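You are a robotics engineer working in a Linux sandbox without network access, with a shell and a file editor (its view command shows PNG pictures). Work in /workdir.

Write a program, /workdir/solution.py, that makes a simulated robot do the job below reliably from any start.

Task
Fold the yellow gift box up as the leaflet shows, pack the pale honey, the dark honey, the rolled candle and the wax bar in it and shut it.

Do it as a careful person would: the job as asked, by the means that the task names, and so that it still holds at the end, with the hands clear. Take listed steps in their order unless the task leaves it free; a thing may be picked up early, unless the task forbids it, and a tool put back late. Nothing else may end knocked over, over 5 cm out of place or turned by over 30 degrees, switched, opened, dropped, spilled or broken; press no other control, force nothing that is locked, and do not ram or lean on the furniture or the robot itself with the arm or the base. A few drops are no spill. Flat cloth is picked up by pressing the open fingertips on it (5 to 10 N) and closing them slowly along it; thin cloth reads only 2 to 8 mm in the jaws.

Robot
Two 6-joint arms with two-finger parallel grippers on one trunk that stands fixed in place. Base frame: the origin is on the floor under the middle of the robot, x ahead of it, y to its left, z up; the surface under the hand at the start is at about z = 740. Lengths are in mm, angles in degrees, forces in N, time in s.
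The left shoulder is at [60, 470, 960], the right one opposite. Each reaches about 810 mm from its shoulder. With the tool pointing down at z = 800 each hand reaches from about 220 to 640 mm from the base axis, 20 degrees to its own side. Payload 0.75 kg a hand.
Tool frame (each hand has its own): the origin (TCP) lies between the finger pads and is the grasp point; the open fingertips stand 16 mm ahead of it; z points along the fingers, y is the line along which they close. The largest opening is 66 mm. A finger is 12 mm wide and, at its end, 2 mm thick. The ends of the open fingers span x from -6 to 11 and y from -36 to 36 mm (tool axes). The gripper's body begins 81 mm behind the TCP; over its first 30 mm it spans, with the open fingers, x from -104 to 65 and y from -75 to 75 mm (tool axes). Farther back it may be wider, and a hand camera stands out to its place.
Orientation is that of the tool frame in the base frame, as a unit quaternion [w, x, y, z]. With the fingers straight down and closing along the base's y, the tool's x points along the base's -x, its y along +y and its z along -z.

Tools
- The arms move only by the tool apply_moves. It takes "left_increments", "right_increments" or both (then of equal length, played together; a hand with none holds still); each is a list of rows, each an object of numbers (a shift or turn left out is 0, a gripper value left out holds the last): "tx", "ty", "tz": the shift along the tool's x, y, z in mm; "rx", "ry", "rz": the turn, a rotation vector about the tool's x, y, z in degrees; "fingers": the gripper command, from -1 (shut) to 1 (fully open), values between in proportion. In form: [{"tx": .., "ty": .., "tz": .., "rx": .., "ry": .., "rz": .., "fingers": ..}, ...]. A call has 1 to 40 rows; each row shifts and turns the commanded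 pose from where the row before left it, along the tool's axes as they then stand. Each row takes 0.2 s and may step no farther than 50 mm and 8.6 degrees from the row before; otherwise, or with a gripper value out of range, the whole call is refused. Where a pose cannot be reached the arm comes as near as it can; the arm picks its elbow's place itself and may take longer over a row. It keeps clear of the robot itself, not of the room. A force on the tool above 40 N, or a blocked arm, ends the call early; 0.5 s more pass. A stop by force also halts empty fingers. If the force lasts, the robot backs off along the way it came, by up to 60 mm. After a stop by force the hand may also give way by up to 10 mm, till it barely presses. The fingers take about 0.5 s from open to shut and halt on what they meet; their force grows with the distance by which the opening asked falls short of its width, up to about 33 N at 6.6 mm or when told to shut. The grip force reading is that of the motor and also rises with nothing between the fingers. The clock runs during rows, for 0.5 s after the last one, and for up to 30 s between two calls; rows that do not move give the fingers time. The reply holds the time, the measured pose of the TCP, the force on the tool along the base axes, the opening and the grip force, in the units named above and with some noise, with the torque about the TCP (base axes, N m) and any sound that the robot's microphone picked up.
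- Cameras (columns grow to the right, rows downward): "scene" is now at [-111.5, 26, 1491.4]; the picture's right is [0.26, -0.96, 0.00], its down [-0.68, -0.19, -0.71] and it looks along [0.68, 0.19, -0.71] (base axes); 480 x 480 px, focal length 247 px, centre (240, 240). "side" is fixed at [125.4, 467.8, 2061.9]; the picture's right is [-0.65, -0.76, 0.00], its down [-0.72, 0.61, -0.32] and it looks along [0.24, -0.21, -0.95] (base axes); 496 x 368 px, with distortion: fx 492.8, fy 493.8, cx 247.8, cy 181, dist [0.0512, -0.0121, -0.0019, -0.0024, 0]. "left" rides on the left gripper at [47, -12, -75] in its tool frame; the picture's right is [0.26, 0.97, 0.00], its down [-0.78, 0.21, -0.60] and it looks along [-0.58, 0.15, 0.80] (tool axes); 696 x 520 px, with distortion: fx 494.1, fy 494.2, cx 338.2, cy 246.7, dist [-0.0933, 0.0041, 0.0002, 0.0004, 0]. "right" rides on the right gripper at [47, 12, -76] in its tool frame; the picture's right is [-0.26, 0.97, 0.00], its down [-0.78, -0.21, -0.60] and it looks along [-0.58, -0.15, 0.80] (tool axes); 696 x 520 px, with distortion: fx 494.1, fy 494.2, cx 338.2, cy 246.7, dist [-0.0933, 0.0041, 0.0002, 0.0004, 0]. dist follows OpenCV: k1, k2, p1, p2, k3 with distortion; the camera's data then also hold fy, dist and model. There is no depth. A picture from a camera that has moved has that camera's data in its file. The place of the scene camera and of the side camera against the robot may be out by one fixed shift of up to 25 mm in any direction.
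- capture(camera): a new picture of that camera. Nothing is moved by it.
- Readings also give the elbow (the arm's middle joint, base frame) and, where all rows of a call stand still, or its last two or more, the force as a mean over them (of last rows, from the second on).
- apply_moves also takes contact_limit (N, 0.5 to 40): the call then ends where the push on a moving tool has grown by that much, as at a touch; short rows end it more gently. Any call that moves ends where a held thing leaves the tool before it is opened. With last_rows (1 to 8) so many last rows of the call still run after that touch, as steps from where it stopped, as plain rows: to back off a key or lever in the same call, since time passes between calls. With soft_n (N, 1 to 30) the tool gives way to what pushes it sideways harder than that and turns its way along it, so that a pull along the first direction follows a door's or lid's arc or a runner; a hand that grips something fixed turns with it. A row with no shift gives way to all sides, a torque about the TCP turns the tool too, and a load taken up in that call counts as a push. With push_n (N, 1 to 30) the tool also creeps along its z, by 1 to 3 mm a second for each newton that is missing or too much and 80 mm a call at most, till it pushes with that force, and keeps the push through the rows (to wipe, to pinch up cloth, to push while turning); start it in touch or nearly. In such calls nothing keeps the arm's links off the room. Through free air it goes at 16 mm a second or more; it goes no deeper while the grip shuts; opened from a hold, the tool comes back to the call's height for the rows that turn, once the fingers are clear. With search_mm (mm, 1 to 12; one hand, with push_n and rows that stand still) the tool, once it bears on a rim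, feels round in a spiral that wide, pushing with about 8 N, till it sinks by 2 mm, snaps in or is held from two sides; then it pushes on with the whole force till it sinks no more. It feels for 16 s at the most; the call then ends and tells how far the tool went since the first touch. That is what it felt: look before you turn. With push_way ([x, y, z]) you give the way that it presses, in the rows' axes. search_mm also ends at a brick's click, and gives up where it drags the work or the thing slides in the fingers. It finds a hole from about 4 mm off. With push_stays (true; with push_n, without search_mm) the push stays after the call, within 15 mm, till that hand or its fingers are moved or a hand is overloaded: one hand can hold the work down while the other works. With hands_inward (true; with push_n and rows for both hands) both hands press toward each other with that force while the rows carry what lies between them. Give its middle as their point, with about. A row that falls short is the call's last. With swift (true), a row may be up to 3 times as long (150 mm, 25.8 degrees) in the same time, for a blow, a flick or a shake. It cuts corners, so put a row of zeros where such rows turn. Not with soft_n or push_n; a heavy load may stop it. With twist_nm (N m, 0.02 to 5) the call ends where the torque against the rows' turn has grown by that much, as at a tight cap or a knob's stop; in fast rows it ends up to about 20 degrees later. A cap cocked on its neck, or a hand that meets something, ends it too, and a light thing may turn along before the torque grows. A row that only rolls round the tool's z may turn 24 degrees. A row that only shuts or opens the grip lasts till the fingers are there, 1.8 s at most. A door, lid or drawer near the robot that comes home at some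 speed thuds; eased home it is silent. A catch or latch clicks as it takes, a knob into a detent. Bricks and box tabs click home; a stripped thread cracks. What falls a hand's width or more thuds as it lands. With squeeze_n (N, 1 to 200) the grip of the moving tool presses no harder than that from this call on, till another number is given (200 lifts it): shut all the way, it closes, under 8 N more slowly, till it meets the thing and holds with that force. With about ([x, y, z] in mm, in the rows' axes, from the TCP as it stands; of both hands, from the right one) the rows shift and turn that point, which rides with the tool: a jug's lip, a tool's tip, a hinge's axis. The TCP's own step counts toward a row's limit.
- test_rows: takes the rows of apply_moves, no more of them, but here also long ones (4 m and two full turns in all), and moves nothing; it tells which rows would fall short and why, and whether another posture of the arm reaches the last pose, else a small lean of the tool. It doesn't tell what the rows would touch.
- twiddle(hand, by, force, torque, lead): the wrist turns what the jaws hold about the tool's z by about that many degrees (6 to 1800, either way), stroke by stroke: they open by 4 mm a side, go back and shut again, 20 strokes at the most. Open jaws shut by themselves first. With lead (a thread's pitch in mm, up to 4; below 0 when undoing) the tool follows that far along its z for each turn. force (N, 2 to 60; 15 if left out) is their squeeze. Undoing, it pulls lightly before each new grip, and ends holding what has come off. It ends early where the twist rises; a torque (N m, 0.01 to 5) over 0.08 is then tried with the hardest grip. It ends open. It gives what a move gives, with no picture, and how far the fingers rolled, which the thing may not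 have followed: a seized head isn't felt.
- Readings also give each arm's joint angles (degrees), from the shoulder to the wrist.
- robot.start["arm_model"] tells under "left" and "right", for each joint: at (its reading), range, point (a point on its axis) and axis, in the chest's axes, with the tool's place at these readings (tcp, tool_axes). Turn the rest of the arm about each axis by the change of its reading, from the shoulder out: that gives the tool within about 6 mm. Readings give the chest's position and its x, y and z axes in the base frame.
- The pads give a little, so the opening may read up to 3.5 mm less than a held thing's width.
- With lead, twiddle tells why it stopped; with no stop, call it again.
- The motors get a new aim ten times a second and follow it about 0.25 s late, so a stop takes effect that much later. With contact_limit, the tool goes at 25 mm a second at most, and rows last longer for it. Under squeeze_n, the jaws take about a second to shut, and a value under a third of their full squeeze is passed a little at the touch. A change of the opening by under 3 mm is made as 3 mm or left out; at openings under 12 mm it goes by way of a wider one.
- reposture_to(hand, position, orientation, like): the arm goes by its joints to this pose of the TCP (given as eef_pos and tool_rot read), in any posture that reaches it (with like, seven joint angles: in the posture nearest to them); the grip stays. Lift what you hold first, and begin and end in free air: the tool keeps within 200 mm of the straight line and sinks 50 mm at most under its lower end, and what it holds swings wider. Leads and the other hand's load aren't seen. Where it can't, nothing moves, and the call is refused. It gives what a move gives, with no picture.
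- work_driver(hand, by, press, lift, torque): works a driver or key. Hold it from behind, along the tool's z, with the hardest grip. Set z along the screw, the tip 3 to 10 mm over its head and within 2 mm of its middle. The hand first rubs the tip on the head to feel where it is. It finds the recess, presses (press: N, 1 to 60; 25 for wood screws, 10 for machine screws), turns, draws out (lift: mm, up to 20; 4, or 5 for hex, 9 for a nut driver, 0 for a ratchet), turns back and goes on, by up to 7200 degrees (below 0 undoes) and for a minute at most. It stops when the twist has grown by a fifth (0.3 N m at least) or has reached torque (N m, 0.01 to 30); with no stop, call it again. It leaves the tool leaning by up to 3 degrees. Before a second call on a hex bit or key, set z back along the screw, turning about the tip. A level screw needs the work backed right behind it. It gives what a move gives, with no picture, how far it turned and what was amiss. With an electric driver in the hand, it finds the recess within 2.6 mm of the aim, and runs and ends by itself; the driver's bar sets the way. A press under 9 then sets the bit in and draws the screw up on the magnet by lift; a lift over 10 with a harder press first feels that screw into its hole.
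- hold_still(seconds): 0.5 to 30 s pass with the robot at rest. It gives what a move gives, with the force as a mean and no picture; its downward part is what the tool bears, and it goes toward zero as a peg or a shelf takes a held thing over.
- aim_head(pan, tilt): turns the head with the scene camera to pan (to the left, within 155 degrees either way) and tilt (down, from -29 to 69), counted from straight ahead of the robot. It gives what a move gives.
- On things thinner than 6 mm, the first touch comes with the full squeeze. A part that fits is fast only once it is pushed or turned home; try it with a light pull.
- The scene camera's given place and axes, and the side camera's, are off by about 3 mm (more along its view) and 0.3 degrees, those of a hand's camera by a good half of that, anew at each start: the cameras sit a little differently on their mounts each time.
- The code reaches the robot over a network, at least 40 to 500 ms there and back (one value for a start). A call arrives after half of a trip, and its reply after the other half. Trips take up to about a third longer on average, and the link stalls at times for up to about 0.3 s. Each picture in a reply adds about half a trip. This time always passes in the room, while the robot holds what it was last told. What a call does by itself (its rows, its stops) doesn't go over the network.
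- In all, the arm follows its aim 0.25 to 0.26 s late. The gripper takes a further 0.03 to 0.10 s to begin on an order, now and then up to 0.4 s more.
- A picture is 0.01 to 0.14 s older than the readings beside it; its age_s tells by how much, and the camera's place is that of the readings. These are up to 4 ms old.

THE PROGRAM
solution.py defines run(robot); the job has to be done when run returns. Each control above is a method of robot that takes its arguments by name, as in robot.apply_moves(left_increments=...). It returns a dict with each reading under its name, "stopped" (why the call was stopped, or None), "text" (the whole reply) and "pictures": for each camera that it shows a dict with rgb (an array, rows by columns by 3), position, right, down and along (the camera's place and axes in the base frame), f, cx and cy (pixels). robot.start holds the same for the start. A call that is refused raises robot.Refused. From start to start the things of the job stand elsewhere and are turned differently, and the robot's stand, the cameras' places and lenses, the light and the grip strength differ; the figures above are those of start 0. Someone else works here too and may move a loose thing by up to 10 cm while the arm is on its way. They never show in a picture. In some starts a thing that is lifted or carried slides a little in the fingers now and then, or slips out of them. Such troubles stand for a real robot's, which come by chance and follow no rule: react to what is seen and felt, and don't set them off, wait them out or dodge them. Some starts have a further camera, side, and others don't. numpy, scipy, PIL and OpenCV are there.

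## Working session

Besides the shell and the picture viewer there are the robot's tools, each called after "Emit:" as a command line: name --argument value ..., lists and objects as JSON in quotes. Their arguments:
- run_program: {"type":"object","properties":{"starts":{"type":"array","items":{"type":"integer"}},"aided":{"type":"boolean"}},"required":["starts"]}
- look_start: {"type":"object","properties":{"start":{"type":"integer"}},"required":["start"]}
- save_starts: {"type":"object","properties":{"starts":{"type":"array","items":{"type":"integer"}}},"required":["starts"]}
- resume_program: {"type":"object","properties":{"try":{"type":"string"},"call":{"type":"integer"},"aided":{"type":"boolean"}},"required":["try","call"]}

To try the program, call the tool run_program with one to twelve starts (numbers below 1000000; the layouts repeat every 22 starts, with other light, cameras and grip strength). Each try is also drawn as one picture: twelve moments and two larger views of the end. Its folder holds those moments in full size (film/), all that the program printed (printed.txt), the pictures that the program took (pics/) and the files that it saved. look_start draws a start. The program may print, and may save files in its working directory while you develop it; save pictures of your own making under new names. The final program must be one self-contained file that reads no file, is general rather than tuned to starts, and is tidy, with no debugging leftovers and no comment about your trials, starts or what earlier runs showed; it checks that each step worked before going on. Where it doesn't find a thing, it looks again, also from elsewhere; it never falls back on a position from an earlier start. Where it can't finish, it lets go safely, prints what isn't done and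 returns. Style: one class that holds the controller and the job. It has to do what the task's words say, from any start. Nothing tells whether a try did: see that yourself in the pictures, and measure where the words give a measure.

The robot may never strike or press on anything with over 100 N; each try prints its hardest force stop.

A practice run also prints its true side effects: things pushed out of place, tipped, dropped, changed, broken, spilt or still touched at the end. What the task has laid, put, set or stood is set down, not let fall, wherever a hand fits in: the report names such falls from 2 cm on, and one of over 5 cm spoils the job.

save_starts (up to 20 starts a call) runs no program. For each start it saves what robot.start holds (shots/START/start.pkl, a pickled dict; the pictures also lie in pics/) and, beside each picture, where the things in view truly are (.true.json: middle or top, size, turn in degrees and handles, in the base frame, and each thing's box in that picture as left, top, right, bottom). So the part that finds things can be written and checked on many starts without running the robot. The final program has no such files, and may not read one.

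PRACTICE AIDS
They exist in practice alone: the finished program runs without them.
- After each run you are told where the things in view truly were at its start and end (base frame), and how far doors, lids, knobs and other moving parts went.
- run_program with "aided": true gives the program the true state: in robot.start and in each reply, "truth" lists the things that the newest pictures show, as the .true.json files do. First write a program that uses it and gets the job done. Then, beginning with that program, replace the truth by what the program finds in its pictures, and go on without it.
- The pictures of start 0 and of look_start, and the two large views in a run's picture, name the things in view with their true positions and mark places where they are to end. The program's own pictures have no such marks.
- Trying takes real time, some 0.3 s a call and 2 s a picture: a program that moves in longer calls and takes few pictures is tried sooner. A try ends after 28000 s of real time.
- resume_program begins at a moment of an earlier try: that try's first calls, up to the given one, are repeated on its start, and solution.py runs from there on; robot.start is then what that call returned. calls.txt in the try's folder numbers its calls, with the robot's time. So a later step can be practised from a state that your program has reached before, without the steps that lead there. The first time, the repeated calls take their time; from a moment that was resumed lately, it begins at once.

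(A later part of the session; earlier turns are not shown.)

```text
truly, at the end (base frame, mm): yellow gift box middle [377.0, 429.0, 741.0], turned -62.0 degrees; pale honey middle [417.0, 405.0, 762.0], turned 163.0 degrees; yellow gift box inside top [380.0, 431.0, 743.0], turned -62.0 degrees; dark honey middle [393.0, 453.0, 762.0], turned 136.0 degrees; rolled candle middle [546.0, -56.0, 765.0], turned 71.0 degrees; wax bar middle [572.0, 20.0, 758.0], turned 161.0 degrees; yellow gift box tuck flap middle [429.0, 456.0, 942.0], turned to -0.0 degrees (shut 90.0, open 0.0); yellow gift box left lid wing middle [379.0, 549.0, 860.0], turned to 0.0 degrees (shut 90.0, open 0.0); yellow gift box lid middle [428.0, 456.0, 859.0], turned to -0.2 degrees (shut 90.0, open 0.0); yellow gift box left wall top middle [335.0, 509.0, 805.0], turned to 89.0 degrees (shut 90.0, open 0.0); yellow gift box right lid wing middle [477.0, 362.0, 860.0], turned to 0.2 degrees (shut 90.0, open 0.0); yellow gift box left inner wall middle [337.0, 506.0, 774.0], turned to 90.4 degrees (shut 90.0, open 0.0); yellow gift box left outer wall middle [334.0, 512.0, 773.0], turned to 89.6 degrees (shut 90.0, open 0.0); yellow gift box left back ear middle [363.0, 524.0, 772.0], turned to 89.5 degrees (shut 90.0, open 0.0); yellow gift box left front ear middle [307.0, 494.0, 772.0], turned to 89.5 degrees (shut 90.0, open 0.0); yellow gift box back wall middle [427.0, 455.0, 773.0], turned to 89.4 degrees (shut 90.0, open 0.0)
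truly, parts that move: yellow gift box front wall turns from 90 (shut) to 0 (open) degrees: 0 at the start, -0.1 to 147.4 on the way, 89.3 at the end; yellow gift box right front ear turns from 90 (shut) to 0 (open) degrees: -0 at the start, -11.4 to 154.9 on the way, 89.5 at the end; yellow gift box right outer wall turns from 90 (shut) to 0 (open) degrees: -0 at the start, -0 to 90.4 on the way, 89.6 at the end; yellow gift box right wall top turns from 90 (shut) to 0 (open) degrees: 0 at the start, 0 to 99.3 on the way, 91 at the end; yellow gift box back wall turns from 90 (shut) to 0 (open) degrees: -0 at the start, -0 to 148.4 on the way, 89.4 at the end; yellow gift box right back ear turns from 90 (shut) to 0 (open) degrees: 0 at the start, -13.2 to 167 on the way, 89.5 at the end; yellow gift box right inner wall turns from 90 (shut) to 0 (open) degrees: 0 at the start, 0 to 102.5 on the way, 88.3 at the end; yellow gift box left front ear turns from 90 (shut) to 0 (open) degrees: -0 at the start, -23.9 to 148.6 on the way, 89.5 at the end
Stopped, because not seen: dark honey. Not done: packing, the lid's wings, shutting the lid.

start 153: the program ran to its end; ended at 1354 s after 574 calls; force stops 0; side effects: none; picture: runs/129_start153/film.png
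truly, at the start (base frame, mm): yellow gift box middle [442.0, 200.0, 741.0], turned -66.0 degrees; pale honey middle [337.0, -250.0, 767.0], turned 97.0 degrees; yellow gift box inside top [445.0, 201.0, 743.0], turned -66.0 degrees; dark honey middle [328.0, -171.0, 767.0], turned 97.0 degrees; rolled candle middle [437.0, -238.0, 765.0], turned 97.0 degrees; wax bar middle [427.0, -159.0, 758.0], turned -173.0 degrees; honey gift fittings board middle [382.0, -204.0, 744.0], turned 97.0 degrees; yellow gift box front wall middle [361.0, 164.0, 741.0], turned to 0.0 degrees (shut 90.0, open 0.0); yellow gift box right front ear middle [408.0, 60.0, 741.0], turned to -0.0 degrees (shut 90.0, open 0.0); yellow gift box left front ear middle [316.0, 270.0, 741.0], turned to -0.0 degrees (shut 90.0, open 0.0); yellow gift box right outer wall middle [492.0, 85.0, 741.0], turned to -0.0 degrees (shut 90.0, open 0.0); yellow gift box right inner wall middle [520.0, 22.0, 741.0], turned to 0.0 degrees (shut 90.0, open 0.0); yellow gift box right wall top middle [506.0, 53.0, 741.0], turned to 0.0 degrees (shut 90.0, open 0.0); yellow gift box left outer wall middle [391.0, 314.0, 741.0], turned to -0.0 degrees (shut 90.0, open 0.0); yellow gift box left wall top middle [377.0, 346.0, 741.0], turned to 0.0 degrees (shut 90.0, open 0.0); yellow gift box back wall middle [522.0, 235.0, 741.0], turned to -0.0 degrees (shut 90.0, open 0.0)
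truly, at the end (base frame, mm): yellow gift box middle [454.0, 258.0, 741.0], turned -63.0 degrees; pale honey middle [495.0, 234.0, 762.0], turned 30.0 degrees; yellow gift box inside top [457.0, 260.0, 743.0], turned -63.0 degrees; dark honey middle [470.0, 275.0, 762.0], turned -162.0 degrees; rolled candle middle [448.0, 239.0, 760.0], turned -143.0 degrees; wax bar middle [431.0, 298.0, 753.0], turned 27.0 degrees; yellow gift box left wall top middle [413.0, 338.0, 805.0], turned to 88.5 degrees (shut 90.0, open 0.0); yellow gift box lid middle [454.0, 258.0, 805.0], turned to 88.8 degrees (shut 90.0, open 0.0); yellow gift box left lid wing middle [417.0, 331.0, 781.0], turned to 91.5 degrees (shut 90.0, open 0.0); yellow gift box left front ear middle [385.0, 324.0, 772.0], turned to 89.5 degrees (shut 90.0, open 0.0); yellow gift box left inner wall middle [415.0, 335.0, 774.0], turned to 90.8 degrees (shut 90.0, open 0.0); yellow gift box left outer wall middle [412.0, 341.0, 773.0], turned to 89.6 degrees (shut 90.0, open 0.0); yellow gift box tuck flap middle [405.0, 234.0, 777.0], turned to 90.8 degrees (shut 90.0, open 0.0); yellow gift box front wall middle [403.0, 232.0, 773.0], turned to 89.2 degrees (shut 90.0, open 0.0); yellow gift box left back ear middle [441.0, 352.0, 771.0], turned to 89.5 degrees (shut 90.0, open 0.0); yellow gift box right wall top middle [494.0, 177.0, 805.0], turned to 88.5 degrees (shut 90.0, open 0.0)
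truly, parts that move: yellow gift box front wall turns from 90 (shut) to 0 (open) degrees: 0 at the start, 0 to 147.9 on the way, 89.2 at the end; yellow gift box right front ear turns from 90 (shut) to 0 (open) degrees: -0 at the start, -12.4 to 136.1 on the way, 89.5 at the end; yellow gift box left front ear turns from 90 (shut) to 0 (open) degrees: -0 at the start, -26 to 152.1 on the way, 89.5 at the end; yellow gift box right outer wall turns from 90 (shut) to 0 (open) degrees: -0 at the start, -0 to 90.4 on the way, 89.6 at the end; yellow gift box right inner wall turns from 90 (shut) to 0 (open) degrees: 0 at the start, 0 to 108.5 on the way, 90.9 at the end; yellow gift box right wall top turns from 90 (shut) to 0 (open) degrees: 0 at the start, 0 to 99.3 on the way, 88.5 at the end; yellow gift box left outer wall turns from 90 (shut) to 0 (open) degrees: -0 at the start, -0 to 90.4 on the way, 89.6 at the end; yellow gift box left wall top turns from 90 (shut) to 0 (open) degrees: 0 at the start, 0 to 98.8 on the way, 88.5 at the end

start 154: the program ran to its end; ended at 1291 s after 583 calls; force stops 0; side effects: none; picture: runs/129_start154/film.png
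truly, at the start (base frame, mm): yellow gift box middle [401.0, 294.0, 741.0], turned -104.0 degrees; pale honey middle [479.0, -148.0, 767.0], turned 146.0 degrees; yellow gift box inside top [405.0, 293.0, 743.0], turned -104.0 degrees; dark honey middle [413.0, -103.0, 767.0], turned 146.0 degrees; rolled candle middle [536.0, -65.0, 765.0], turned 146.0 degrees; wax bar middle [469.0, -20.0, 758.0], turned -124.0 degrees; yellow gift box front wall middle [316.0, 316.0, 741.0], turned to 0.0 degrees (shut 90.0, open 0.0); yellow gift box right front ear middle [288.0, 204.0, 741.0], turned to -0.0 degrees (shut 90.0, open 0.0); yellow gift box right outer wall middle [370.0, 173.0, 741.0], turned to -0.0 degrees (shut 90.0, open 0.0); yellow gift box back wall middle [486.0, 272.0, 741.0], turned to -0.0 degrees (shut 90.0, open 0.0); yellow gift box right wall top middle [361.0, 139.0, 741.0], turned to 0.0 degrees (shut 90.0, open 0.0); yellow gift box left front ear middle [345.0, 427.0, 741.0], turned to -0.0 degrees (shut 90.0, open 0.0); yellow gift box left outer wall middle [432.0, 415.0, 741.0], turned to -0.0 degrees (shut 90.0, open 0.0); yellow gift box right back ear middle [456.0, 161.0, 741.0], turned to 0.0 degrees (shut 90.0, open 0.0); yellow gift box right inner wall middle [353.0, 106.0, 741.0], turned to 0.0 degrees (shut 90.0, open 0.0); yellow gift box left wall top middle [441.0, 449.0, 741.0], turned to 0.0 degrees (shut 90.0, open 0.0)
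truly, at the end (base frame, mm): yellow gift box middle [460.0, 254.0, 741.0], turned -63.0 degrees; pale honey middle [507.0, 221.0, 762.0], turned -59.0 degrees; yellow gift box inside top [463.0, 256.0, 743.0], turned -63.0 degrees; dark honey middle [478.0, 274.0, 762.0], turned -122.0 degrees; rolled candle middle [457.0, 237.0, 760.0], turned -106.0 degrees; wax bar middle [439.0, 295.0, 753.0], turned 27.0 degrees; yellow gift box left wall top middle [419.0, 335.0, 805.0], turned to 87.7 degrees (shut 90.0, open 0.0); yellow gift box lid middle [460.0, 254.0, 803.0], turned to 90.8 degrees (shut 90.0, open 0.0); yellow gift box left front ear middle [391.0, 320.0, 772.0], turned to 89.5 degrees (shut 90.0, open 0.0); yellow gift box left lid wing middle [424.0, 327.0, 779.0], turned to 91.2 degrees (shut 90.0, open 0.0); yellow gift box left inner wall middle [421.0, 331.0, 774.0], turned to 91.6 degrees (shut 90.0, open 0.0); yellow gift box left outer wall middle [418.0, 338.0, 773.0], turned to 89.6 degrees (shut 90.0, open 0.0); yellow gift box front wall middle [409.0, 229.0, 773.0], turned to 89.3 degrees (shut 90.0, open 0.0); yellow gift box tuck flap middle [412.0, 230.0, 773.0], turned to 88.9 degrees (shut 90.0, open 0.0); yellow gift box left back ear middle [447.0, 349.0, 771.0], turned to 89.5 degrees (shut 90.0, open 0.0); yellow gift box right wall top middle [500.0, 173.0, 805.0], turned to 89.0 degrees (shut 90.0, open 0.0)
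truly, parts that move: yellow gift box front wall turns from 90 (shut) to 0 (open) degrees: 0 at the start, -0.1 to 145.9 on the way, 89.3 at the end; yellow gift box right front ear turns from 90 (shut) to 0 (open) degrees: -0 at the start, -8.9 to 154.8 on the way, 89.5 at the end; yellow gift box right outer wall turns from 90 (shut) to 0 (open) degrees: -0 at the start, -0 to 90.4 on the way, 89.6 at the end; yellow gift box back wall turns from 90 (shut) to 0 (open) degrees: -0 at the start, -0 to 146.2 on the way, 91.2 at the end; yellow gift box right wall top turns from 90 (shut) to 0 (open) degrees: 0 at the start, 0 to 99.7 on the way, 89 at the end; yellow gift box left front ear turns from 90 (shut) to 0 (open) degrees: -0 at the start, -20.3 to 148.3 on the way, 89.5 at the end; yellow gift box left outer wall turns from 90 (shut) to 0 (open) degrees: -0 at the start, -0 to 90.4 on the way, 89.6 at the end; yellow gift box right back ear turns from 90 (shut) to 0 (open) degrees: 0 at the start, -10.2 to 140.9 on the way, 89.5 at the end

start 155: the program ran to its end; ended at 1344 s after 594 calls; force stops 0; side effects: none; picture: runs/129_start155/film.png
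truly, at the start (base frame, mm): yellow gift box middle [453.0, 288.0, 741.0], turned -70.0 degrees; pale honey middle [541.0, -100.0, 767.0], turned 132.0 degrees; yellow gift box inside top [457.0, 289.0, 743.0], turned -70.0 degrees; dark honey middle [487.0, -41.0, 767.0], turned 132.0 degrees; rolled candle middle [615.0, -33.0, 765.0], turned 132.0 degrees; wax bar middle [561.0, 27.0, 758.0], turned -138.0 degrees; honey gift fittings board middle [551.0, -37.0, 744.0], turned 132.0 degrees; yellow gift box right front ear middle [411.0, 150.0, 741.0], turned to -0.0 degrees (shut 90.0, open 0.0); yellow gift box front wall middle [371.0, 258.0, 741.0], turned to 0.0 degrees (shut 90.0, open 0.0); yellow gift box right inner wall middle [519.0, 105.0, 741.0], turned to 0.0 degrees (shut 90.0, open 0.0); yellow gift box right wall top middle [508.0, 137.0, 741.0], turned to 0.0 degrees (shut 90.0, open 0.0); yellow gift box left front ear middle [333.0, 367.0, 741.0], turned to -0.0 degrees (shut 90.0, open 0.0); yellow gift box right outer wall middle [496.0, 170.0, 741.0], turned to -0.0 degrees (shut 90.0, open 0.0); yellow gift box left outer wall middle [411.0, 405.0, 741.0], turned to -0.0 degrees (shut 90.0, open 0.0); yellow gift box back wall middle [536.0, 318.0, 741.0], turned to -0.0 degrees (shut 90.0, open 0.0); yellow gift box left wall top middle [399.0, 438.0, 741.0], turned to 0.0 degrees (shut 90.0, open 0.0)
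truly, at the end (base frame, mm): yellow gift box middle [462.0, 255.0, 741.0], turned -63.0 degrees; pale honey middle [506.0, 226.0, 762.0], turned -123.0 degrees; yellow gift box inside top [466.0, 257.0, 743.0], turned -63.0 degrees; dark honey middle [483.0, 274.0, 762.0], turned -153.0 degrees; rolled candle middle [461.0, 236.0, 760.0], turned -136.0 degrees; wax bar middle [444.0, 297.0, 753.0], turned 27.0 degrees; yellow gift box left wall top middle [422.0, 335.0, 805.0], turned to 87.5 degrees (shut 90.0, open 0.0); yellow gift box lid middle [463.0, 255.0, 803.0], turned to 90.9 degrees (shut 90.0, open 0.0); yellow gift box left lid wing middle [426.0, 328.0, 779.0], turned to 91.5 degrees (shut 90.0, open 0.0); yellow gift box left front ear middle [393.0, 321.0, 772.0], turned to 89.5 degrees (shut 90.0, open 0.0); yellow gift box left inner wall middle [423.0, 332.0, 774.0], turned to 91.9 degrees (shut 90.0, open 0.0); yellow gift box left outer wall middle [420.0, 338.0, 773.0], turned to 89.6 degrees (shut 90.0, open 0.0); yellow gift box front wall middle [412.0, 229.0, 773.0], turned to 89.3 degrees (shut 90.0, open 0.0); yellow gift box tuck flap middle [414.0, 230.0, 773.0], turned to 88.8 degrees (shut 90.0, open 0.0); yellow gift box left back ear middle [449.0, 349.0, 771.0], turned to 89.5 degrees (shut 90.0, open 0.0); yellow gift box right wall top middle [503.0, 174.0, 805.0], turned to 90.1 degrees (shut 90.0, open 0.0)
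truly, parts that move: yellow gift box right front ear turns from 90 (shut) to 0 (open) degrees: -0 at the start, -12.7 to 149.4 on the way, 89.5 at the end; yellow gift box front wall turns from 90 (shut) to 0 (open) degrees: 0 at the start, -0.1 to 148.1 on the way, 89.3 at the end; yellow gift box right inner wall turns from 90 (shut) to 0 (open) degrees: 0 at the start, -0.2 to 99.6 on the way, 89.2 at the end; yellow gift box right wall top turns from 90 (shut) to 0 (open) degrees: 0 at the start, -0.1 to 99.7 on the way, 90.1 at the end; yellow gift box left front ear turns from 90 (shut) to 0 (open) degrees: -0 at the start, -27.4 to 147 on the way, 89.5 at the end; yellow gift box right outer wall turns from 90 (shut) to 0 (open) degrees: -0 at the start, -0 to 90.4 on the way, 89.6 at the end; yellow gift box left outer wall turns from 90 (shut) to 0 (open) degrees: -0 at the start, -0 to 90.4 on the way, 89.6 at the end; yellow gift box back wall turns from 90 (shut) to 0 (open) degrees: -0 at the start, -0 to 147.5 on the way, 91.2 at the end

start 156: the program ran to its end; ended at 1341 s after 577 calls; force stops 0; side effects: none; picture: runs/129_start156/film.png
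truly, at the start (base frame, mm): yellow gift box middle [405.0, 415.0, 741.0], turned -115.0 degrees; pale honey middle [422.0, -77.0, 767.0], turned 123.0 degrees; yellow gift box inside top [409.0, 413.0, 743.0], turned -115.0 degrees; dark honey middle [379.0, -9.0, 767.0], turned 123.0 degrees; rolled candle middle [506.0, -23.0, 765.0], turned 123.0 degrees; wax bar middle [463.0, 44.0, 758.0], turned -147.0 degrees; yellow gift box front wall middle [326.0, 452.0, 741.0], turned to 0.0 degrees (shut 90.0, open 0.0); yellow gift box left front ear middle [375.0, 556.0, 741.0], turned to -0.0 degrees (shut 90.0, open 0.0); yellow gift box left outer wall middle [458.0, 528.0, 741.0], turned to -0.0 degrees (shut 90.0, open 0.0); yellow gift box back wall middle [485.0, 378.0, 741.0], turned to -0.0 degrees (shut 90.0, open 0.0); yellow gift box right front ear middle [278.0, 347.0, 741.0], turned to -0.0 degrees (shut 90.0, open 0.0); yellow gift box right outer wall middle [352.0, 302.0, 741.0], turned to -0.0 degrees (shut 90.0, open 0.0); yellow gift box left wall top middle [473.0, 560.0, 741.0], turned to 0.0 degrees (shut 90.0, open 0.0); yellow gift box left back ear middle [532.0, 483.0, 741.0], turned to 0.0 degrees (shut 90.0, open 0.0); yellow gift box right back ear middle [435.0, 274.0, 741.0], turned to 0.0 degrees (shut 90.0, open 0.0); yellow gift box right wall top middle [338.0, 270.0, 741.0], turned to 0.0 degrees (shut 90.0, open 0.0)
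truly, at the end (base frame, mm): yellow gift box middle [450.0, 252.0, 741.0], turned -64.0 degrees; pale honey middle [489.0, 221.0, 762.0], turned -151.0 degrees; yellow gift box inside top [454.0, 253.0, 743.0], turned -64.0 degrees; rolled candle middle [449.0, 232.0, 760.0], turned -31.0 degrees; wax bar middle [427.0, 291.0, 753.0], turned 27.0 degrees; yellow gift box left wall top middle [410.0, 333.0, 804.0], turned to 91.5 degrees (shut 90.0, open 0.0); yellow gift box lid middle [451.0, 252.0, 802.0], turned to 91.2 degrees (shut 90.0, open 0.0); yellow gift box left front ear middle [382.0, 318.0, 772.0], turned to 89.5 degrees (shut 90.0, open 0.0); yellow gift box left lid wing middle [415.0, 325.0, 779.0], turned to 91.8 degrees (shut 90.0, open 0.0); yellow gift box left outer wall middle [409.0, 336.0, 773.0], turned to 89.6 degrees (shut 90.0, open 0.0); yellow gift box left inner wall middle [412.0, 329.0, 773.0], turned to 87.8 degrees (shut 90.0, open 0.0); yellow gift box front wall middle [399.0, 227.0, 773.0], turned to 89.2 degrees (shut 90.0, open 0.0); yellow gift box tuck flap middle [402.0, 228.0, 772.0], turned to 88.4 degrees (shut 90.0, open 0.0); yellow gift box left back ear middle [438.0, 346.0, 771.0], turned to 89.5 degrees (shut 90.0, open 0.0); yellow gift box right wall top middle [490.0, 171.0, 805.0], turned to 89.0 degrees (shut 90.0, open 0.0); yellow gift box back wall middle [500.0, 276.0, 773.0], turned to 91.2 degrees (shut 90.0, open 0.0)
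truly, parts that move: yellow gift box front wall turns from 90 (shut) to 0 (open) degrees: 0 at the start, -0.5 to 147.6 on the way, 89.2 at the end; yellow gift box left front ear turns from 90 (shut) to 0 (open) degrees: -0 at the start, -24.9 to 151.2 on the way, 89.5 at the end; yellow gift box left outer wall turns from 90 (shut) to 0 (open) degrees: -0 at the start, -0 to 90.4 on the way, 89.6 at the end; yellow gift box back wall turns from 90 (shut) to 0 (open) degrees: -0 at the start, -0 to 147.6 on the way, 91.2 at the end; yellow gift box right front ear turns from 90 (shut) to 0 (open) degrees: -0 at the start, -11.9 to 152.4 on the way, 89.5 at the end; yellow gift box right outer wall turns from 90 (shut) to 0 (open) degrees: -0 at the start, -0 to 90.4 on the way, 89.6 at the end; yellow gift box left wall top turns from 90 (shut) to 0 (open) degrees: 0 at the start, 0 to 98 on the way, 91.5 at the end; yellow gift box left back ear turns from 90 (shut) to 0 (open) degrees: 0 at the start, -26.6 to 135.6 on the way, 89.5 at the end

start 157: the program ran to its end; ended at 1149 s after 523 calls; force stops 0; side effects: none; picture: runs/129_start157/film.png
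truly, at the start (base frame, mm): yellow gift box middle [286.0, 341.0, 741.0], turned -94.0 degrees; pale honey middle [434.0, -50.0, 767.0], turned -141.0 degrees; yellow gift box inside top [290.0, 341.0, 743.0], turned -94.0 degrees; dark honey middle [372.0, -100.0, 767.0], turned -141.0 degrees; rolled candle middle [372.0, 28.0, 765.0], turned -141.0 degrees; wax bar middle [309.0, -22.0, 758.0], turned -51.0 degrees; honey gift fittings board middle [372.0, -36.0, 744.0], turned -141.0 degrees; yellow gift box right inner wall middle [274.0, 147.0, 741.0], turned to 0.0 degrees (shut 90.0, open 0.0); yellow gift box right wall top middle [276.0, 181.0, 741.0], turned to 0.0 degrees (shut 90.0, open 0.0); yellow gift box back wall middle [374.0, 335.0, 741.0], turned to -0.0 degrees (shut 90.0, open 0.0); yellow gift box right outer wall middle [278.0, 216.0, 741.0], turned to -0.0 degrees (shut 90.0, open 0.0); yellow gift box lid middle [460.0, 330.0, 741.0], turned to -0.0 degrees (shut 90.0, open 0.0); yellow gift box left back ear middle [380.0, 450.0, 741.0], turned to 0.0 degrees (shut 90.0, open 0.0); yellow gift box right back ear middle [365.0, 221.0, 741.0], turned to 0.0 degrees (shut 90.0, open 0.0); yellow gift box left lid wing middle [467.0, 435.0, 741.0], turned to 0.0 degrees (shut 90.0, open 0.0); yellow gift box right lid wing middle [454.0, 225.0, 741.0], turned to 0.0 degrees (shut 90.0, open 0.0)
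truly, at the end (base frame, mm): yellow gift box middle [450.0, 263.0, 741.0], turned -60.0 degrees; pale honey middle [496.0, 234.0, 762.0], turned -69.0 degrees; yellow gift box inside top [453.0, 265.0, 743.0], turned -60.0 degrees; rolled candle middle [452.0, 244.0, 760.0], turned -15.0 degrees; wax bar middle [429.0, 303.0, 753.0], turned 32.0 degrees; yellow gift box left wall top middle [404.0, 341.0, 805.0], turned to 88.9 degrees (shut 90.0, open 0.0); yellow gift box lid middle [450.0, 263.0, 802.0], turned to 90.9 degrees (shut 90.0, open 0.0); yellow gift box left front ear middle [377.0, 324.0, 772.0], turned to 89.5 degrees (shut 90.0, open 0.0); yellow gift box left lid wing middle [409.0, 333.0, 779.0], turned to 91.2 degrees (shut 90.0, open 0.0); yellow gift box left outer wall middle [402.0, 343.0, 773.0], turned to 89.6 degrees (shut 90.0, open 0.0); yellow gift box left inner wall middle [406.0, 337.0, 774.0], turned to 90.4 degrees (shut 90.0, open 0.0); yellow gift box front wall middle [400.0, 234.0, 773.0], turned to 89.2 degrees (shut 90.0, open 0.0); yellow gift box left back ear middle [431.0, 356.0, 771.0], turned to 89.5 degrees (shut 90.0, open 0.0); yellow gift box tuck flap middle [403.0, 236.0, 772.0], turned to 88.7 degrees (shut 90.0, open 0.0); yellow gift box right wall top middle [495.0, 185.0, 805.0], turned to 90.0 degrees (shut 90.0, open 0.0); yellow gift box back wall middle [498.0, 291.0, 773.0], turned to 91.2 degrees (shut 90.0, open 0.0)
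truly, parts that move: yellow gift box right inner wall turns from 90 (shut) to 0 (open) degrees: 0 at the start, 0 to 99.6 on the way, 89.4 at the end; yellow gift box right wall top turns from 90 (shut) to 0 (open) degrees: 0 at the start, -0.2 to 99.4 on the way, 90 at the end; yellow gift box back wall turns from 90 (shut) to 0 (open) degrees: -0 at the start, -0 to 148.3 on the way, 91.2 at the end; yellow gift box right outer wall turns from 90 (shut) to 0 (open) degrees: -0 at the start, -0 to 90.4 on the way, 89.6 at the end; yellow gift box lid turns from 90 (shut) to 0 (open) degrees: -0 at the start, -9.8 to 90.9 on the way, 90.9 at the end; yellow gift box left back ear turns from 90 (shut) to 0 (open) degrees: 0 at the start, -27.5 to 142.1 on the way, 89.5 at the end; yellow gift box right back ear turns from 90 (shut) to 0 (open) degrees: 0 at the start, -13 to 165.5 on the way, 89.5 at the end; yellow gift box left lid wing turns from 90 (shut) to 0 (open) degrees: 0 at the start, -0.1 to 159.7 on the way, 91.2 at the end

start 158: the program ran to its end; ended at 1174 s after 547 calls; force stops 0; side effects: none; picture: runs/129_start158/film.png
truly, at the start (base frame, mm): yellow gift box middle [367.0, 288.0, 741.0], turned -77.0 degrees; pale honey middle [381.0, -34.0, 767.0], turned -16.0 degrees; yellow gift box inside top [371.0, 289.0, 743.0], turned -77.0 degrees; dark honey middle [457.0, -57.0, 767.0], turned -16.0 degrees; rolled candle middle [352.0, -130.0, 765.0], turned -16.0 degrees; wax bar middle [429.0, -152.0, 758.0], turned 74.0 degrees; honey gift fittings board middle [405.0, -93.0, 744.0], turned -16.0 degrees; yellow gift box right outer wall middle [395.0, 166.0, 741.0], turned to -0.0 degrees (shut 90.0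, open 0.0); yellow gift box right front ear middle [309.0, 156.0, 741.0], turned to -0.0 degrees (shut 90.0, open 0.0); yellow gift box front wall middle [281.0, 268.0, 741.0], turned to 0.0 degrees (shut 90.0, open 0.0); yellow gift box right wall top middle [403.0, 133.0, 741.0], turned to 0.0 degrees (shut 90.0, open 0.0); yellow gift box right back ear middle [477.0, 196.0, 741.0], turned to 0.0 degrees (shut 90.0, open 0.0); yellow gift box back wall middle [453.0, 308.0, 741.0], turned to -0.0 degrees (shut 90.0, open 0.0); yellow gift box right inner wall middle [411.0, 99.0, 741.0], turned to 0.0 degrees (shut 90.0, open 0.0); yellow gift box left front ear middle [256.0, 380.0, 741.0], turned to -0.0 degrees (shut 90.0, open 0.0); yellow gift box left outer wall middle [338.0, 410.0, 741.0], turned to -0.0 degrees (shut 90.0, open 0.0)
truly, at the end (base frame, mm): yellow gift box middle [453.0, 270.0, 741.0], turned -61.0 degrees; pale honey middle [496.0, 245.0, 762.0], turned 94.0 degrees; yellow gift box inside top [457.0, 272.0, 743.0], turned -61.0 degrees; dark honey middle [467.0, 290.0, 762.0], turned 70.0 degrees; rolled candle middle [444.0, 248.0, 760.0], turned 52.0 degrees; wax bar middle [427.0, 308.0, 753.0], turned -150.0 degrees; yellow gift box left wall top middle [409.0, 348.0, 805.0], turned to 88.5 degrees (shut 90.0, open 0.0); yellow gift box lid middle [453.0, 270.0, 803.0], turned to 90.1 degrees (shut 90.0, open 0.0); yellow gift box left lid wing middle [414.0, 341.0, 780.0], turned to 92.3 degrees (shut 90.0, open 0.0); yellow gift box left front ear middle [381.0, 333.0, 772.0], turned to 89.5 degrees (shut 90.0, open 0.0); yellow gift box left inner wall middle [411.0, 345.0, 774.0], turned to 90.8 degrees (shut 90.0, open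 0.0); yellow gift box left outer wall middle [407.0, 351.0, 773.0], turned to 89.6 degrees (shut 90.0, open 0.0); yellow gift box tuck flap middle [406.0, 243.0, 774.0], turned to 89.5 degrees (shut 90.0, open 0.0); yellow gift box front wall middle [403.0, 242.0, 773.0], turned to 89.2 degrees (shut 90.0, open 0.0); yellow gift box left back ear middle [436.0, 363.0, 771.0], turned to 89.5 degrees (shut 90.0, open 0.0); yellow gift box right wall top middle [497.0, 191.0, 805.0], turned to 89.6 degrees (shut 90.0, open 0.0)
truly, parts that move: yellow gift box right outer wall turns from 90 (shut) to 0 (open) degrees: -0 at the start, -0 to 90.4 on the way, 89.6 at the end; yellow gift box right front ear turns from 90 (shut) to 0 (open) degrees: -0 at the start, -11.6 to 154.2 on the way, 89.5 at the end; yellow gift box front wall turns from 90 (shut) to 0 (open) degrees: 0 at the start, -0.1 to 147.5 on the way, 89.2 at the end; yellow gift box right wall top turns from 90 (shut) to 0 (open) degrees: 0 at the start, 0 to 99.3 on the way, 89.6 at the end; yellow gift box right back ear turns from 90 (shut) to 0 (open) degrees: 0 at the start, -13 to 167.7 on the way, 89.5 at the end; yellow gift box back wall turns from 90 (shut) to 0 (open) degrees: -0 at the start, -0 to 148.2 on the way, 91.2 at the end; yellow gift box right inner wall turns from 90 (shut) to 0 (open) degrees: 0 at the start, 0 to 103.3 on the way, 89.7 at the end; yellow gift box left front ear turns from 90 (shut) to 0 (open) degrees: -0 at the start, -24.1 to 146.3 on the way, 89.5 at the end
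```

```bash
cd /workdir && ls runs/129_start152; grep -n -i "stop" runs/129_start152/calls.txt | cut -c1-220; sed -n '405,480p' runs/129_start152/calls.txt | cut -c1-140; ls runs/129_start152/pics | grep png | tail -30 | tr '\n' ' '
```

```text
calls.txt
film
film.png
pics
printed.txt
solution.py
405 927.9 s apply_moves
406 929.4 s apply_moves
407 930.3 s apply_moves
408 931.1 s apply_moves
409 932.0 s apply_moves
410 933.1 s apply_moves
411 934.1 s apply_moves
412 935.6 s apply_moves
413 937.7 s apply_moves
414 939.7 s reposture_to
415 941.1 s apply_moves
416 942.2 s apply_moves
417 943.9 s apply_moves
418 944.0 s capture
419 950.1 s apply_moves
420 950.2 s capture
421 953.9 s apply_moves
422 954.1 s capture
423 961.4 s apply_moves
424 961.6 s capture
425 964.1 s apply_moves
426 964.3 s capture
427 972.0 s apply_moves
428 972.2 s capture
429 977.1 s apply_moves
430 977.2 s capture
431 985.7 s apply_moves
432 986.8 s apply_moves
433 988.5 s apply_moves
434 988.6 s capture
435 994.8 s apply_moves
436 994.9 s capture
437 998.6 s apply_moves
438 998.7 s capture
439 1005.2 s apply_moves
440 1005.4 s capture
441 1007.9 s apply_moves
442 1008.0 s capture
443 1014.4 s apply_moves
444 1014.5 s capture
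445 1019.5 s apply_moves
446 1019.6 s capture
447 1028.0 s apply_moves
448 1029.0 s apply_moves
449 1030.7 s apply_moves
450 1030.9 s capture
451 1036.9 s apply_moves
452 1037.1 s capture
453 1040.8 s apply_moves
454 1041.0 s capture
455 1047.8 s apply_moves
456 1047.9 s capture
457 1050.4 s apply_moves
458 1050.6 s capture
459 1057.5 s apply_moves
460 1057.6 s capture
461 1062.6 s apply_moves
462 1062.7 s capture
463 1070.9 s apply_moves
464 1072.0 s apply_moves
465 1073.6 s apply_moves
466 1073.8 s capture
467 1079.8 s apply_moves
468 1080.0 s capture
469 1083.7 s apply_moves
470 1083.8 s capture
471 1089.8 s apply_moves
472 1090.0 s capture
473 1092.5 s apply_moves
474 1092.6 s capture
475 1099.4 s apply_moves
476 1099.5 s capture
477 1104.4 s apply_moves
478 1104.6 s capture
479 1112.6 s apply_moves
480 1113.7 s apply_moves
439_left.png 441_left.png 467_left.png 469_left.png 471_left.png 474_left.png 476_left.png 478_left.png 480_left.png 484_left.png 486_left.png 488_left.png 490_left.png 492_left.png 495_left.png 497_left.png 501_left.png 503_left.png 505_left.png 507_left.png 509_left.png 511_left.png 513_left.png 518_left.png 520_left.png 522_left.png 524_left.png 526_left.png 528_left.png 530_left.png 
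```

```bash
cd /workdir && sed -n '1,150p;204,460p' src/5_motion.py
```

```text
ATTEMPTS = 5
# What a step raises when it fails, or when a picture makes no sense.
TROUBLE = RuntimeError, ValueError, cv2.error


class GiftBoxJob:
    """Controls the arms and does the job. Poses and pushes are given in the box frame."""

    def __init__(self, robot):
        self.robot, self.reply = robot, robot.start
        self.left, self.right = self.make_arm("left", -1), self.make_arm("right", 1)
        self.arm = self.left
        self.state = dict.fromkeys(STATE, 0.)
        self.changes, self.locked = {}, set()
        self.room = SimpleNamespace(leaflet=None, table=None, board=None, goods={})
        self.clicked, self.holding = False, None

    # ------------------------------------------------------------ moving an arm

    def make_arm(self, name, sign):
        model = self.reply["arm_model"][name]
        tcp = self.read_tcp(name)
        arm = SimpleNamespace(
            name=name, sign=sign, limits=np.array(model["range"])[MOVING_JOINTS],
            shoulder=np.add(self.reply["chest position"], model["point"][1]), errors=np.zeros(len(ERROR_SPREAD)),
            mount=invert(tcp) @ camera_pose(self.reply["pictures"][name]), command=tcp, in_step=False, fingers=1.,
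            bias=np.zeros(6), heading=np.zeros(6), took=None)
        arm.q = self.read_joints(arm)
        return arm

    def read_tcp(self, name):
        return frame(Rotation.from_quat(np.roll(self.reply[name + "_tool_rot"], -1)).as_matrix(), self.reply[name + "_eef_pos"])

    def read_joints(self, arm):
        return nearest_joints(arm, self.read_tcp(arm.name), np.array(self.reply[arm.name + "_joint angles"])[MOVING_JOINTS])

    @contextmanager
    def using(self, arm):
        self.arm, before = arm, self.arm
        try:
            yield
        finally:
            self.arm = before

    @property
    def place(self):
        return np.array([self.state[key] for key in STATE[:3]])

    @property
    def box(self):
        return on_table(self.place)

    @property
    def expected(self):
        return {**self.state, **self.changes}

    @property
    def headroom(self):
        """The height above which the hand is clear of the box and the goods."""
        return max(90, box_corners(self.expected)[:, 2].max() + 22, box_corners(self.state)[:, 2].max() + 22)

    @property
    def width(self):
        return self.reply[self.arm.name + "_gripper_width"]

    @property
    def load(self):
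        return self.reply[self.arm.name + "_force"][2]

    def reached(self):
        return invert(self.box) @ tip_at(self.arm, self.read_joints(self.arm))

    def aimed(self):
        return invert(self.box) @ tip_at(self.arm, self.arm.q)

    def call(self, control, **arguments):
        """Runs a control with the present arm. Any stop is trouble, unless card has only slid between the fingers."""
        arm = self.arm
        try:
            self.reply = getattr(self.robot, control)(**arguments)
        except self.robot.Refused as refusal:
            raise RuntimeError(f"{control} was refused: {refusal}") from refusal
        self.clicked |= "click" in self.reply["text"]
        if self.reply["stopped"] or "out of reach" in self.reply["text"]:
            arm.q, arm.command, arm.in_step = self.read_joints(arm), self.read_tcp(arm.name), False
            arm.bias = SAG * weight_torques(arm, arm.q)
            reason = self.reply["stopped"] or "a pose was out of reach"
            if "held thing" not in reason or self.width < 1 or arm.took:
                raise RuntimeError(reason)

    def lead(self, q, push=None):
        """How far the joints have to be commanded beyond q to overcome weight and friction, and to push."""
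        arm = self.arm
        torques = weight_torques(arm, q)
        extra = (FRICTION + LOAD_FRICTION * abs(torques)) * arm.heading + arm.bias
        if push is not None:
            levers = self.levers(q)
            give = levers * .0573 / STIFFNESS[:, None]
            extra = extra + give @ (self.box[:3, :3] @ push - np.linalg.solve(levers.T @ give, levers.T @ extra))
        return extra - SAG * torques

    def levers(self, q):
        """How far the fingertips move for a degree of each joint."""
        tcp, points, axes = chain(self.arm, q)
        return np.radians(np.cross(axes, (tcp @ TIP)[:3, 3] - points))

    def play(self, postures, width=None, push=None, late=False, **options):
        """One row for each posture. Widths are spread over the rows; `late` holds the quick fingers back by a row."""
        arm = self.arm
        fingers = np.full(len(postures), arm.fingers)
        if width is not None:
            widths = np.interp(np.linspace(0, 1, len(postures) + 1)[1:], np.linspace(0, 1, np.size(width)), np.ravel(width))
            fingers = np.clip(widths / 33 - 1, -1, 1)
        if late:
            postures, fingers = [*postures, postures[-1]], np.r_[arm.fingers, fingers]
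        rows, origins = [], []
        previous = self.read_joints(arm) if push is None else arm.q
        for number, (q, opening) in enumerate(zip(postures, fingers)):
            arm.heading = np.clip(arm.heading + (q - previous) / (.06 if push is None else .4), -1, 1)
            start, goal = arm.command, chain(arm, q + self.lead(q, push))[0]
            offset, rotation = difference(start, goal)
            for part in np.linspace(0, 1, int(max(norm(offset) / 49, norm(rotation) / 8.5)) + 2)[1:]:
                command = blend(start, goal, part)
                values = np.hstack([*difference(arm.command, command), opening]).tolist()
                rows.append(dict(zip(("tx", "ty", "tz", "rx", "ry", "rz", "fingers"), values)))
                origins.append(number)
                arm.command = command
            arm.q, arm.fingers, previous = q, opening, q
        for first in range(0, len(rows), 40):
            self.call("apply_moves", **{arm.name + "_increments": rows[first:first + 40]}, **options)
            if self.reply["stopped"]:
                row = re.search(r"row (\d+)", self.reply["stopped"])
                rest = origins[:first + (int(row[1]) if row else 40)][-1]
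                return self.play(postures[rest:], 33 * (1 + np.r_[0, fingers[rest:]]), push, **options)

    def postures(self, poses, step=25, angle=5.5, q=None):
        """Postures along straight lines through the poses."""
        q = self.arm.q if q is None else q
        start, found = tip_at(self.arm, q), []
        for goal in self.box @ np.reshape(poses, (-1, 4, 4)):
            offset, rotation = difference(start, goal)
            count = max(1, int(np.ceil(max(norm(offset) / step, norm(rotation) / angle) - 1e-3)))
            for part in np.linspace(0, 1, count + 1)[1:]:
                target = posture_for(self.arm, blend(start, goal, part), q)
                found.extend(np.linspace(q, target, int(abs(target - q).max() / (1.6 * angle)) + 2)[1:])
                q = target
            start = goal
        return found

    def go(self, poses, width=None, step=25, angle=5.5, **options):
    def safe_height(self, poses):
        """How high the hand has to be at these poses of the base frame."""
        near_box = norm(apply(np.array(poses), HAND_CORNERS)[..., :2] - self.place[:2]).min() < 215
        return self.headroom if near_box else 90

    def column(self, q, height):
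        """Postures up from q until all of the hand is above a height, as straight as the arm's reach and joints allow."""
        arm, found = self.arm, [q]
        pose = tip_at(arm, q)
        rise = max(0, TABLE_Z + height - apply(pose, HAND_CORNERS)[:, 2].min())
        for z in np.linspace(0, rise, int(np.ceil(rise / 36)) + 1)[1:]:
            wrist = chain(arm, found[0])[1][4] + z * Z - arm.shoulder
            q = posture_for(arm, shift(*z * Z - unit(wrist) * max(0, norm(wrist) - 599)) @ pose, q)
            found.append(np.clip(q, arm.limits[:, 0] + 6, arm.limits[:, 1] - 6))
        return found

    def arc(self, start, goal):
        """Postures evenly between two, as few as the rows allow."""
        poses = [chain(self.arm, q)[0] for q in np.linspace(start, goal, 9)]
        size = max(max(norm(offset) / 42, norm(rotation) / 7.5) for offset, rotation in map(difference, poses, poses[1:]))
        return list(np.linspace(start, goal, int(max(8 * size, abs(goal - start).max() / 12)) + 2)[1:])

    def travel(self, q, width=None):
        """Up, over the box and down to a posture."""
        arm = self.arm
        height = self.safe_height([tip_at(arm, posture) for posture in np.linspace(arm.q, q, 13)])
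        by_joints = q[4] * arm.q[4] < 0 or not arm.in_step
        for extra in range(45 * by_joints, 106, 15):
            up, down = self.column(arm.q, height + extra), self.column(q, height + extra)[::-1]
            over = self.arc(up[-1], down[0])
            if min(apply(tip_at(arm, p), HAND_CORNERS)[:, 2].min() for p in over) > TABLE_Z + height - 8:
                break
        held = 33 * (arm.fingers + 1)
        width = held if width is None else width
        if by_joints:
            self.play(up)
            self.reposture(down[0])
            up = over = []
        if len(down) > 1:
            down.insert(-1, .3 * down[-2] + .7 * down[-1])
        self.play(up[1:] + over + down, [held] * max(len(up), 1) + [width] * len(over + down))

    def choose(self, *paths, bends=(1, -1)):
        """The number of the path that leaves the joints most leeway, and the posture in which to begin it."""
        options = [(*leeway(self.arm, self.box @ np.array(path), bend), number)
                   for number, path in enumerate(paths) for bend in bends]
        spare, q, number = max(options, key=lambda option: option[0] - .02 * abs(option[1][3]))
        if spare < 1:
            raise RuntimeError("the arm can't reach the work")
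        return number, q

    def approach(self, path, width, lead_in=()):
        """Travels to a path's beginning, by way of some poses before it."""
        self.travel(self.choose([*lead_in, *path])[1], width)
        if len(lead_in):
            self.go([*lead_in[1:], path[0]])
        self.settle()

    def park(self):
        arm = self.arm
        spot = arm.shoulder * (1, 1, 0) + (300, 40, TABLE_Z + 300)
        self.travel(posture_for(arm, hand_pose(spot), RESTING), 66)

    # ------------------------------------------------------------ looking

    def capture(self, camera):
        self.reply = {**self.reply, **self.robot.capture(camera=camera)}
        return self.reply["pictures"][camera]

    def snapshot(self):
        return make_view(self.capture(self.arm.name), self.arm, self.read_joints(self.arm))

    def photograph(self, target, distance, swivel=0, tilt=0, lean=0):
        """A hand camera's view of a point of the base frame, from the side of the shoulder swivelled by an angle."""
        arm = self.arm
        bearing = turn(Z, atan2(*(target - arm.shoulder)[1::-1]))
        camera = invert(TIP) @ arm.mount
        for more, back in lattice((0, -10, 10, -20, 20, 30, 40), range(0, 200, 20)):
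            pose = bearing @ turn(X, tilt) @ turn(Y, -lean - more) @ turn(Z, swivel + 15 * arm.sign) @ hand_pose(0 * X)
            pose[:3, 3] = target - apply(pose @ camera, unit((0, -.2, 1)) * (distance + back))
            (spare, q), corners = leeway(arm, pose[None], 1), apply(pose, HAND_CORNERS)
            high = corners[:, 2].min() > TABLE_Z + self.safe_height([pose])
            if spare > 5 and high and clearance(self.room, corners).min() > 25:
                self.travel(q, 66)
                return self.snapshot()
        raise RuntimeError("the arm can't bring its camera to the work")

    def calibrate(self, shots):
        """Learns how far the arm's readings are off, from views of the flat blank in different postures."""
        arm = self.arm
        views, spread = [], LOOSE if arm is self.left else {}
        for x, y, *viewpoint in shots:
            view = self.photograph(apply(self.box, (x, y, 0)), *viewpoint)
            rough = overlay([view], self.state)
            refine([view], rough, rough, LOOSE, (24, 14, 8, 5, 3, 3), jitter=20)
            count, share = support([view])
            if count > 80 and share > .7:
                view.jitter = np.zeros(6)
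                mount_camera(view)
                views.append(view)
                for tolerance in (60, 20, 6, 2, 1, 1):
                    self.state = adjust(views, self.state, self.state, spread, tolerance, .5, calibrate=True)
        if len(views) < .6 * len(shots):
            raise RuntimeError(f"the {arm.name} hand's camera doesn't see the flat box")

    def search(self, find, enough, what):
        """Looks round with the head until a thing is found; gives its place and the view."""
        for pan, tilt in (15, 45), (-12, 52), (35, 52), (10, 66), (10, 30):
            self.call("aim_head", pan=pan, tilt=tilt)
            view = make_view(self.capture("scene"))
            place, score = find(view)
            if score > enough:
                return place, view
        raise RuntimeError(f"{what} isn't seen")

    def survey(self):
        """Finds the blank, the leaflet, the table and the board, and calibrates both arms."""
        room = self.room
        for arm in self.right, self.left:
            with self.using(arm):
                self.park()
        blank, view = self.search(find_blank, .6, "the flat box")
        self.state.update(zip(STATE, blank))
        room.table = find_table(view, blank[:2])
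        room.leaflet = self.search(find_leaflet, .4, "the leaflet")[0]
        room.board = self.search(find_board, .1, "the board with the goods")[0]
        self.calibrate([(60, 0, 430), (20, 0, 300, 75), (0, 30, 240, 40, -30), (130, 0, 250, 0, 0, -15), (0, -30, 240, -40, 30),
                        (20, 0, 300, -75), (40, 0, 260, -140, 0, 20)])
        head_error = (self.place - blank) * (1, 1, 0)
        room.leaflet, room.board = room.leaflet + head_error, room.board + head_error
        room.table[:, 2] -= room.table[:, :2] @ head_error[:2]
        self.park()
        with self.using(self.right):
            self.calibrate([(30, -60, 420), (0, -120, 300, 45, -15), (60, -120, 300, -45, 15)])
            self.look_at_goods(list(GOODS), room.board)
            self.park()

    def look(self):
        """Finds the box again and measures its creases, from more sides if those that were worked on don't show well.

        A thing that was let go between the box's walls is packed, and is no longer among the goods in the room.
        """
        middles = [apply(folded(crease, self.expected), PANELS[crease].corners).mean(0) for crease in self.changes]
        target = apply(self.box, np.mean(middles or [0 * X], 0) * (.3, .8, .5) - 12 * X)
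        views = []
        for viewpoint in (410,), (400, 35, -20), (400, -35, 20), (540,):
            views.append(self.photograph(target, *viewpoint))
            state, lead = fit_box(views, self.state, self.changes, self.locked)
            count, share = support(views)
            if count > 50 and share > .45 and lead > 3:
                self.state, self.changes = state, {}
                self.room.goods = {name: place for name, place in self.room.goods.items()
                                   if (abs(apply(invert(self.box), place[:3])[:2]) > (45, 72)).any()}
                return
        raise RuntimeError("the box isn't seen as it should be")

    def look_at_goods(self, wanted, near):
        """Finds the things round a place, from two sides, and from farther off if a wanted one isn't there."""
        goods = self.room.goods
        for distance, swivel in (250 + 35 * len(wanted), 45), (450, 25), (450, 70):
            views = [self.photograph(np.r_[near[:2], TABLE_Z + 30], distance, way * swivel) for way in (1, -1)]
            others = [name for name in goods if name not in wanted]
            found = find_goods(views, wanted + [name for name in others if clear_views(views, name, goods[name])], near)
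            goods.update(found)
            if len(found) == len(GOODS):
                self.room.board = board_under(found, self.room.board)
            if len(wanted) == 1 and wanted[0] not in [*found, "wax bar"]:
                for view in views:
                    blot_out(view, self.state, self.room, others)
                found = find_lying(views, wanted[0], near)
                goods.update(found)
            if set(wanted) <= set(found):
                return
        raise RuntimeError("not seen: " + ", ".join(set(wanted) - set(found)))
```

```bash
cd /workdir && sed -n '368,418p' runs/129_start152/calls.txt | tr '\n' ';' | sed 's/apply_moves/m/g'; echo; cat > sheet.py <<'E'
import cv2,numpy as np,sys,glob
r=sys.argv[1]; fs=sys.argv[2:]
ims=[]
for f in fs:
    p=glob.glob(f'runs/{r}/pics/{int(f):03d}_*.png')[0] if f.isdigit() else f
    im=cv2.resize(cv2.imread(p),(522,390)); cv2.putText(im,p.split('/')[1][4:]+' '+p.split('/')[-1],(5,18),0,.55,(0,0,255),2); ims.append(im)
while len(ims)%2 and len(ims)>1: ims.append(ims[0]*0)
cv2.imwrite('v/a.png',np.vstack([np.hstack(ims[i:i+2]) for i in range(0,len(ims),2)]))
E
ls runs/129_start152/pics | grep png | tail -42 | head -16| tr '\n' ' '; python3 sheet.py 129_start152 $(ls runs/129_start152/pics | grep png | tail -33 | head -6 | cut -c1-3); grep -n -B1 -A22 "^def packing_path" src/2_grips.py; grep -n -A8 "^GOODS" src/*.py
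```

```text
368 840.4 s m;369 841.2 s m;370 842.1 s m;371 844.6 s m;372 852.7 s m;373 855.1 s m;374 856.2 s m;375 857.1 s m;376 858.0 s m;377 859.0 s m;378 860.1 s m;379 862.0 s m;380 866.0 s m;381 866.2 s capture;382 870.8 s m;383 871.0 s capture;384 874.7 s m;385 874.8 s capture;386 882.9 s m;387 883.1 s capture;388 885.9 s m;389 886.1 s capture;390 889.8 s m;391 889.9 s capture;392 896.4 s m;393 896.6 s capture;394 898.3 s m;395 899.1 s m;396 900.0 s m;397 902.3 s m;398 909.9 s m;399 912.8 s m;400 914.4 s m;401 915.2 s m;402 916.2 s m;403 917.3 s m;404 918.2 s m;405 927.9 s m;406 929.4 s m;407 930.3 s m;408 931.1 s m;409 932.0 s m;410 933.1 s m;411 934.1 s m;412 935.6 s m;413 937.7 s m;414 939.7 s reposture_to;415 941.1 s m;416 942.2 s m;417 943.9 s m;418 944.0 s capture;
375_left.png 386_left.png 396_left.png 408_left.png 410_left.png 412_left.png 414_left.png 429_left.png 431_left.png 433_left.png 435_left.png 437_left.png 439_left.png 441_left.png 467_left.png 469_left.png 125-
126:def packing_path(name):
127-    """Comes in well over the right wall and down to the thing's place."""
128-    pose = goods_grip(name, (*GOODS[name].slot, CARD), 0, GOODS[name].lean)
129-    return [shift(-20, -170 - pose[1, 3], 88) @ pose, shift(-12, -40 - pose[1, 3], 88) @ pose, shift(-10, 0, 70) @ pose,
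130-            shift(z=45) @ pose, pose]
131-
132-
133-def holding_pose(heading):
134-    """The shut right hand, lying nearly flat, bears on the box's front right corner."""
135-    return shift(-50, -89, 68) @ turn(Z, heading) @ hand_pose(10 * X, (sin(70), 0, -cos(70)), Z) @ turn(Z, 15)
136-
137-
138-def holding_path(pose):
139-    back = unit(pose[:3, 2] * (-1, -1, 0))
140-    return np.array([shift(*280 * back + 130 * Z) @ pose, shift(z=50) @ pose @ shift(z=-100), shift(z=5) @ pose @ shift(z=-70)])
141-
142-
143-def wing_pose(side, angle, lid=0):
144-    pose = hand_pose((195.6, 130 * side, CARD / 2), (-cos(18), -side * sin(18), 0), -side * Z)
145-    return folded(("wing", side), {"back": UPRIGHT, "lid": lid, ("wing", side): angle}) @ pose
146-
147-
148-def tuck_pose(angle, slant, lid=0):
src/2_grips.py:17:GOODS = {"pale honey": SimpleNamespace(solid=drum(19.3, (30, 39)), width=40, grip=(3, 0, 20), lean=36, slot=(25, -40)),
src/2_grips.py-18-         "dark honey": SimpleNamespace(solid=drum(19.3, (30, 39)), width=40, grip=(3, 0, 20), lean=36, slot=(25, 11)),
src/2_grips.py-19-         "rolled candle": SimpleNamespace(solid=drum(16, (0, 34)), width=32, grip=(4, 0, 17), lean=25, slot=(-9, -15)),
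src/2_grips.py-20-         "wax bar": SimpleNamespace(solid=lattice((-21.5, 21.5), (-12.5, 12.5), (0, 20)), width=26, grip=(0, 0, 6), lean=27,
src/2_grips.py-21-                                    slot=(3, 48))}
src/2_grips.py-22-
src/2_grips.py-23-
src/2_grips.py-24-def steering_grip():
src/2_grips.py-25-    """Both fingertips on the flat left back ear, 57 mm apart."""
```

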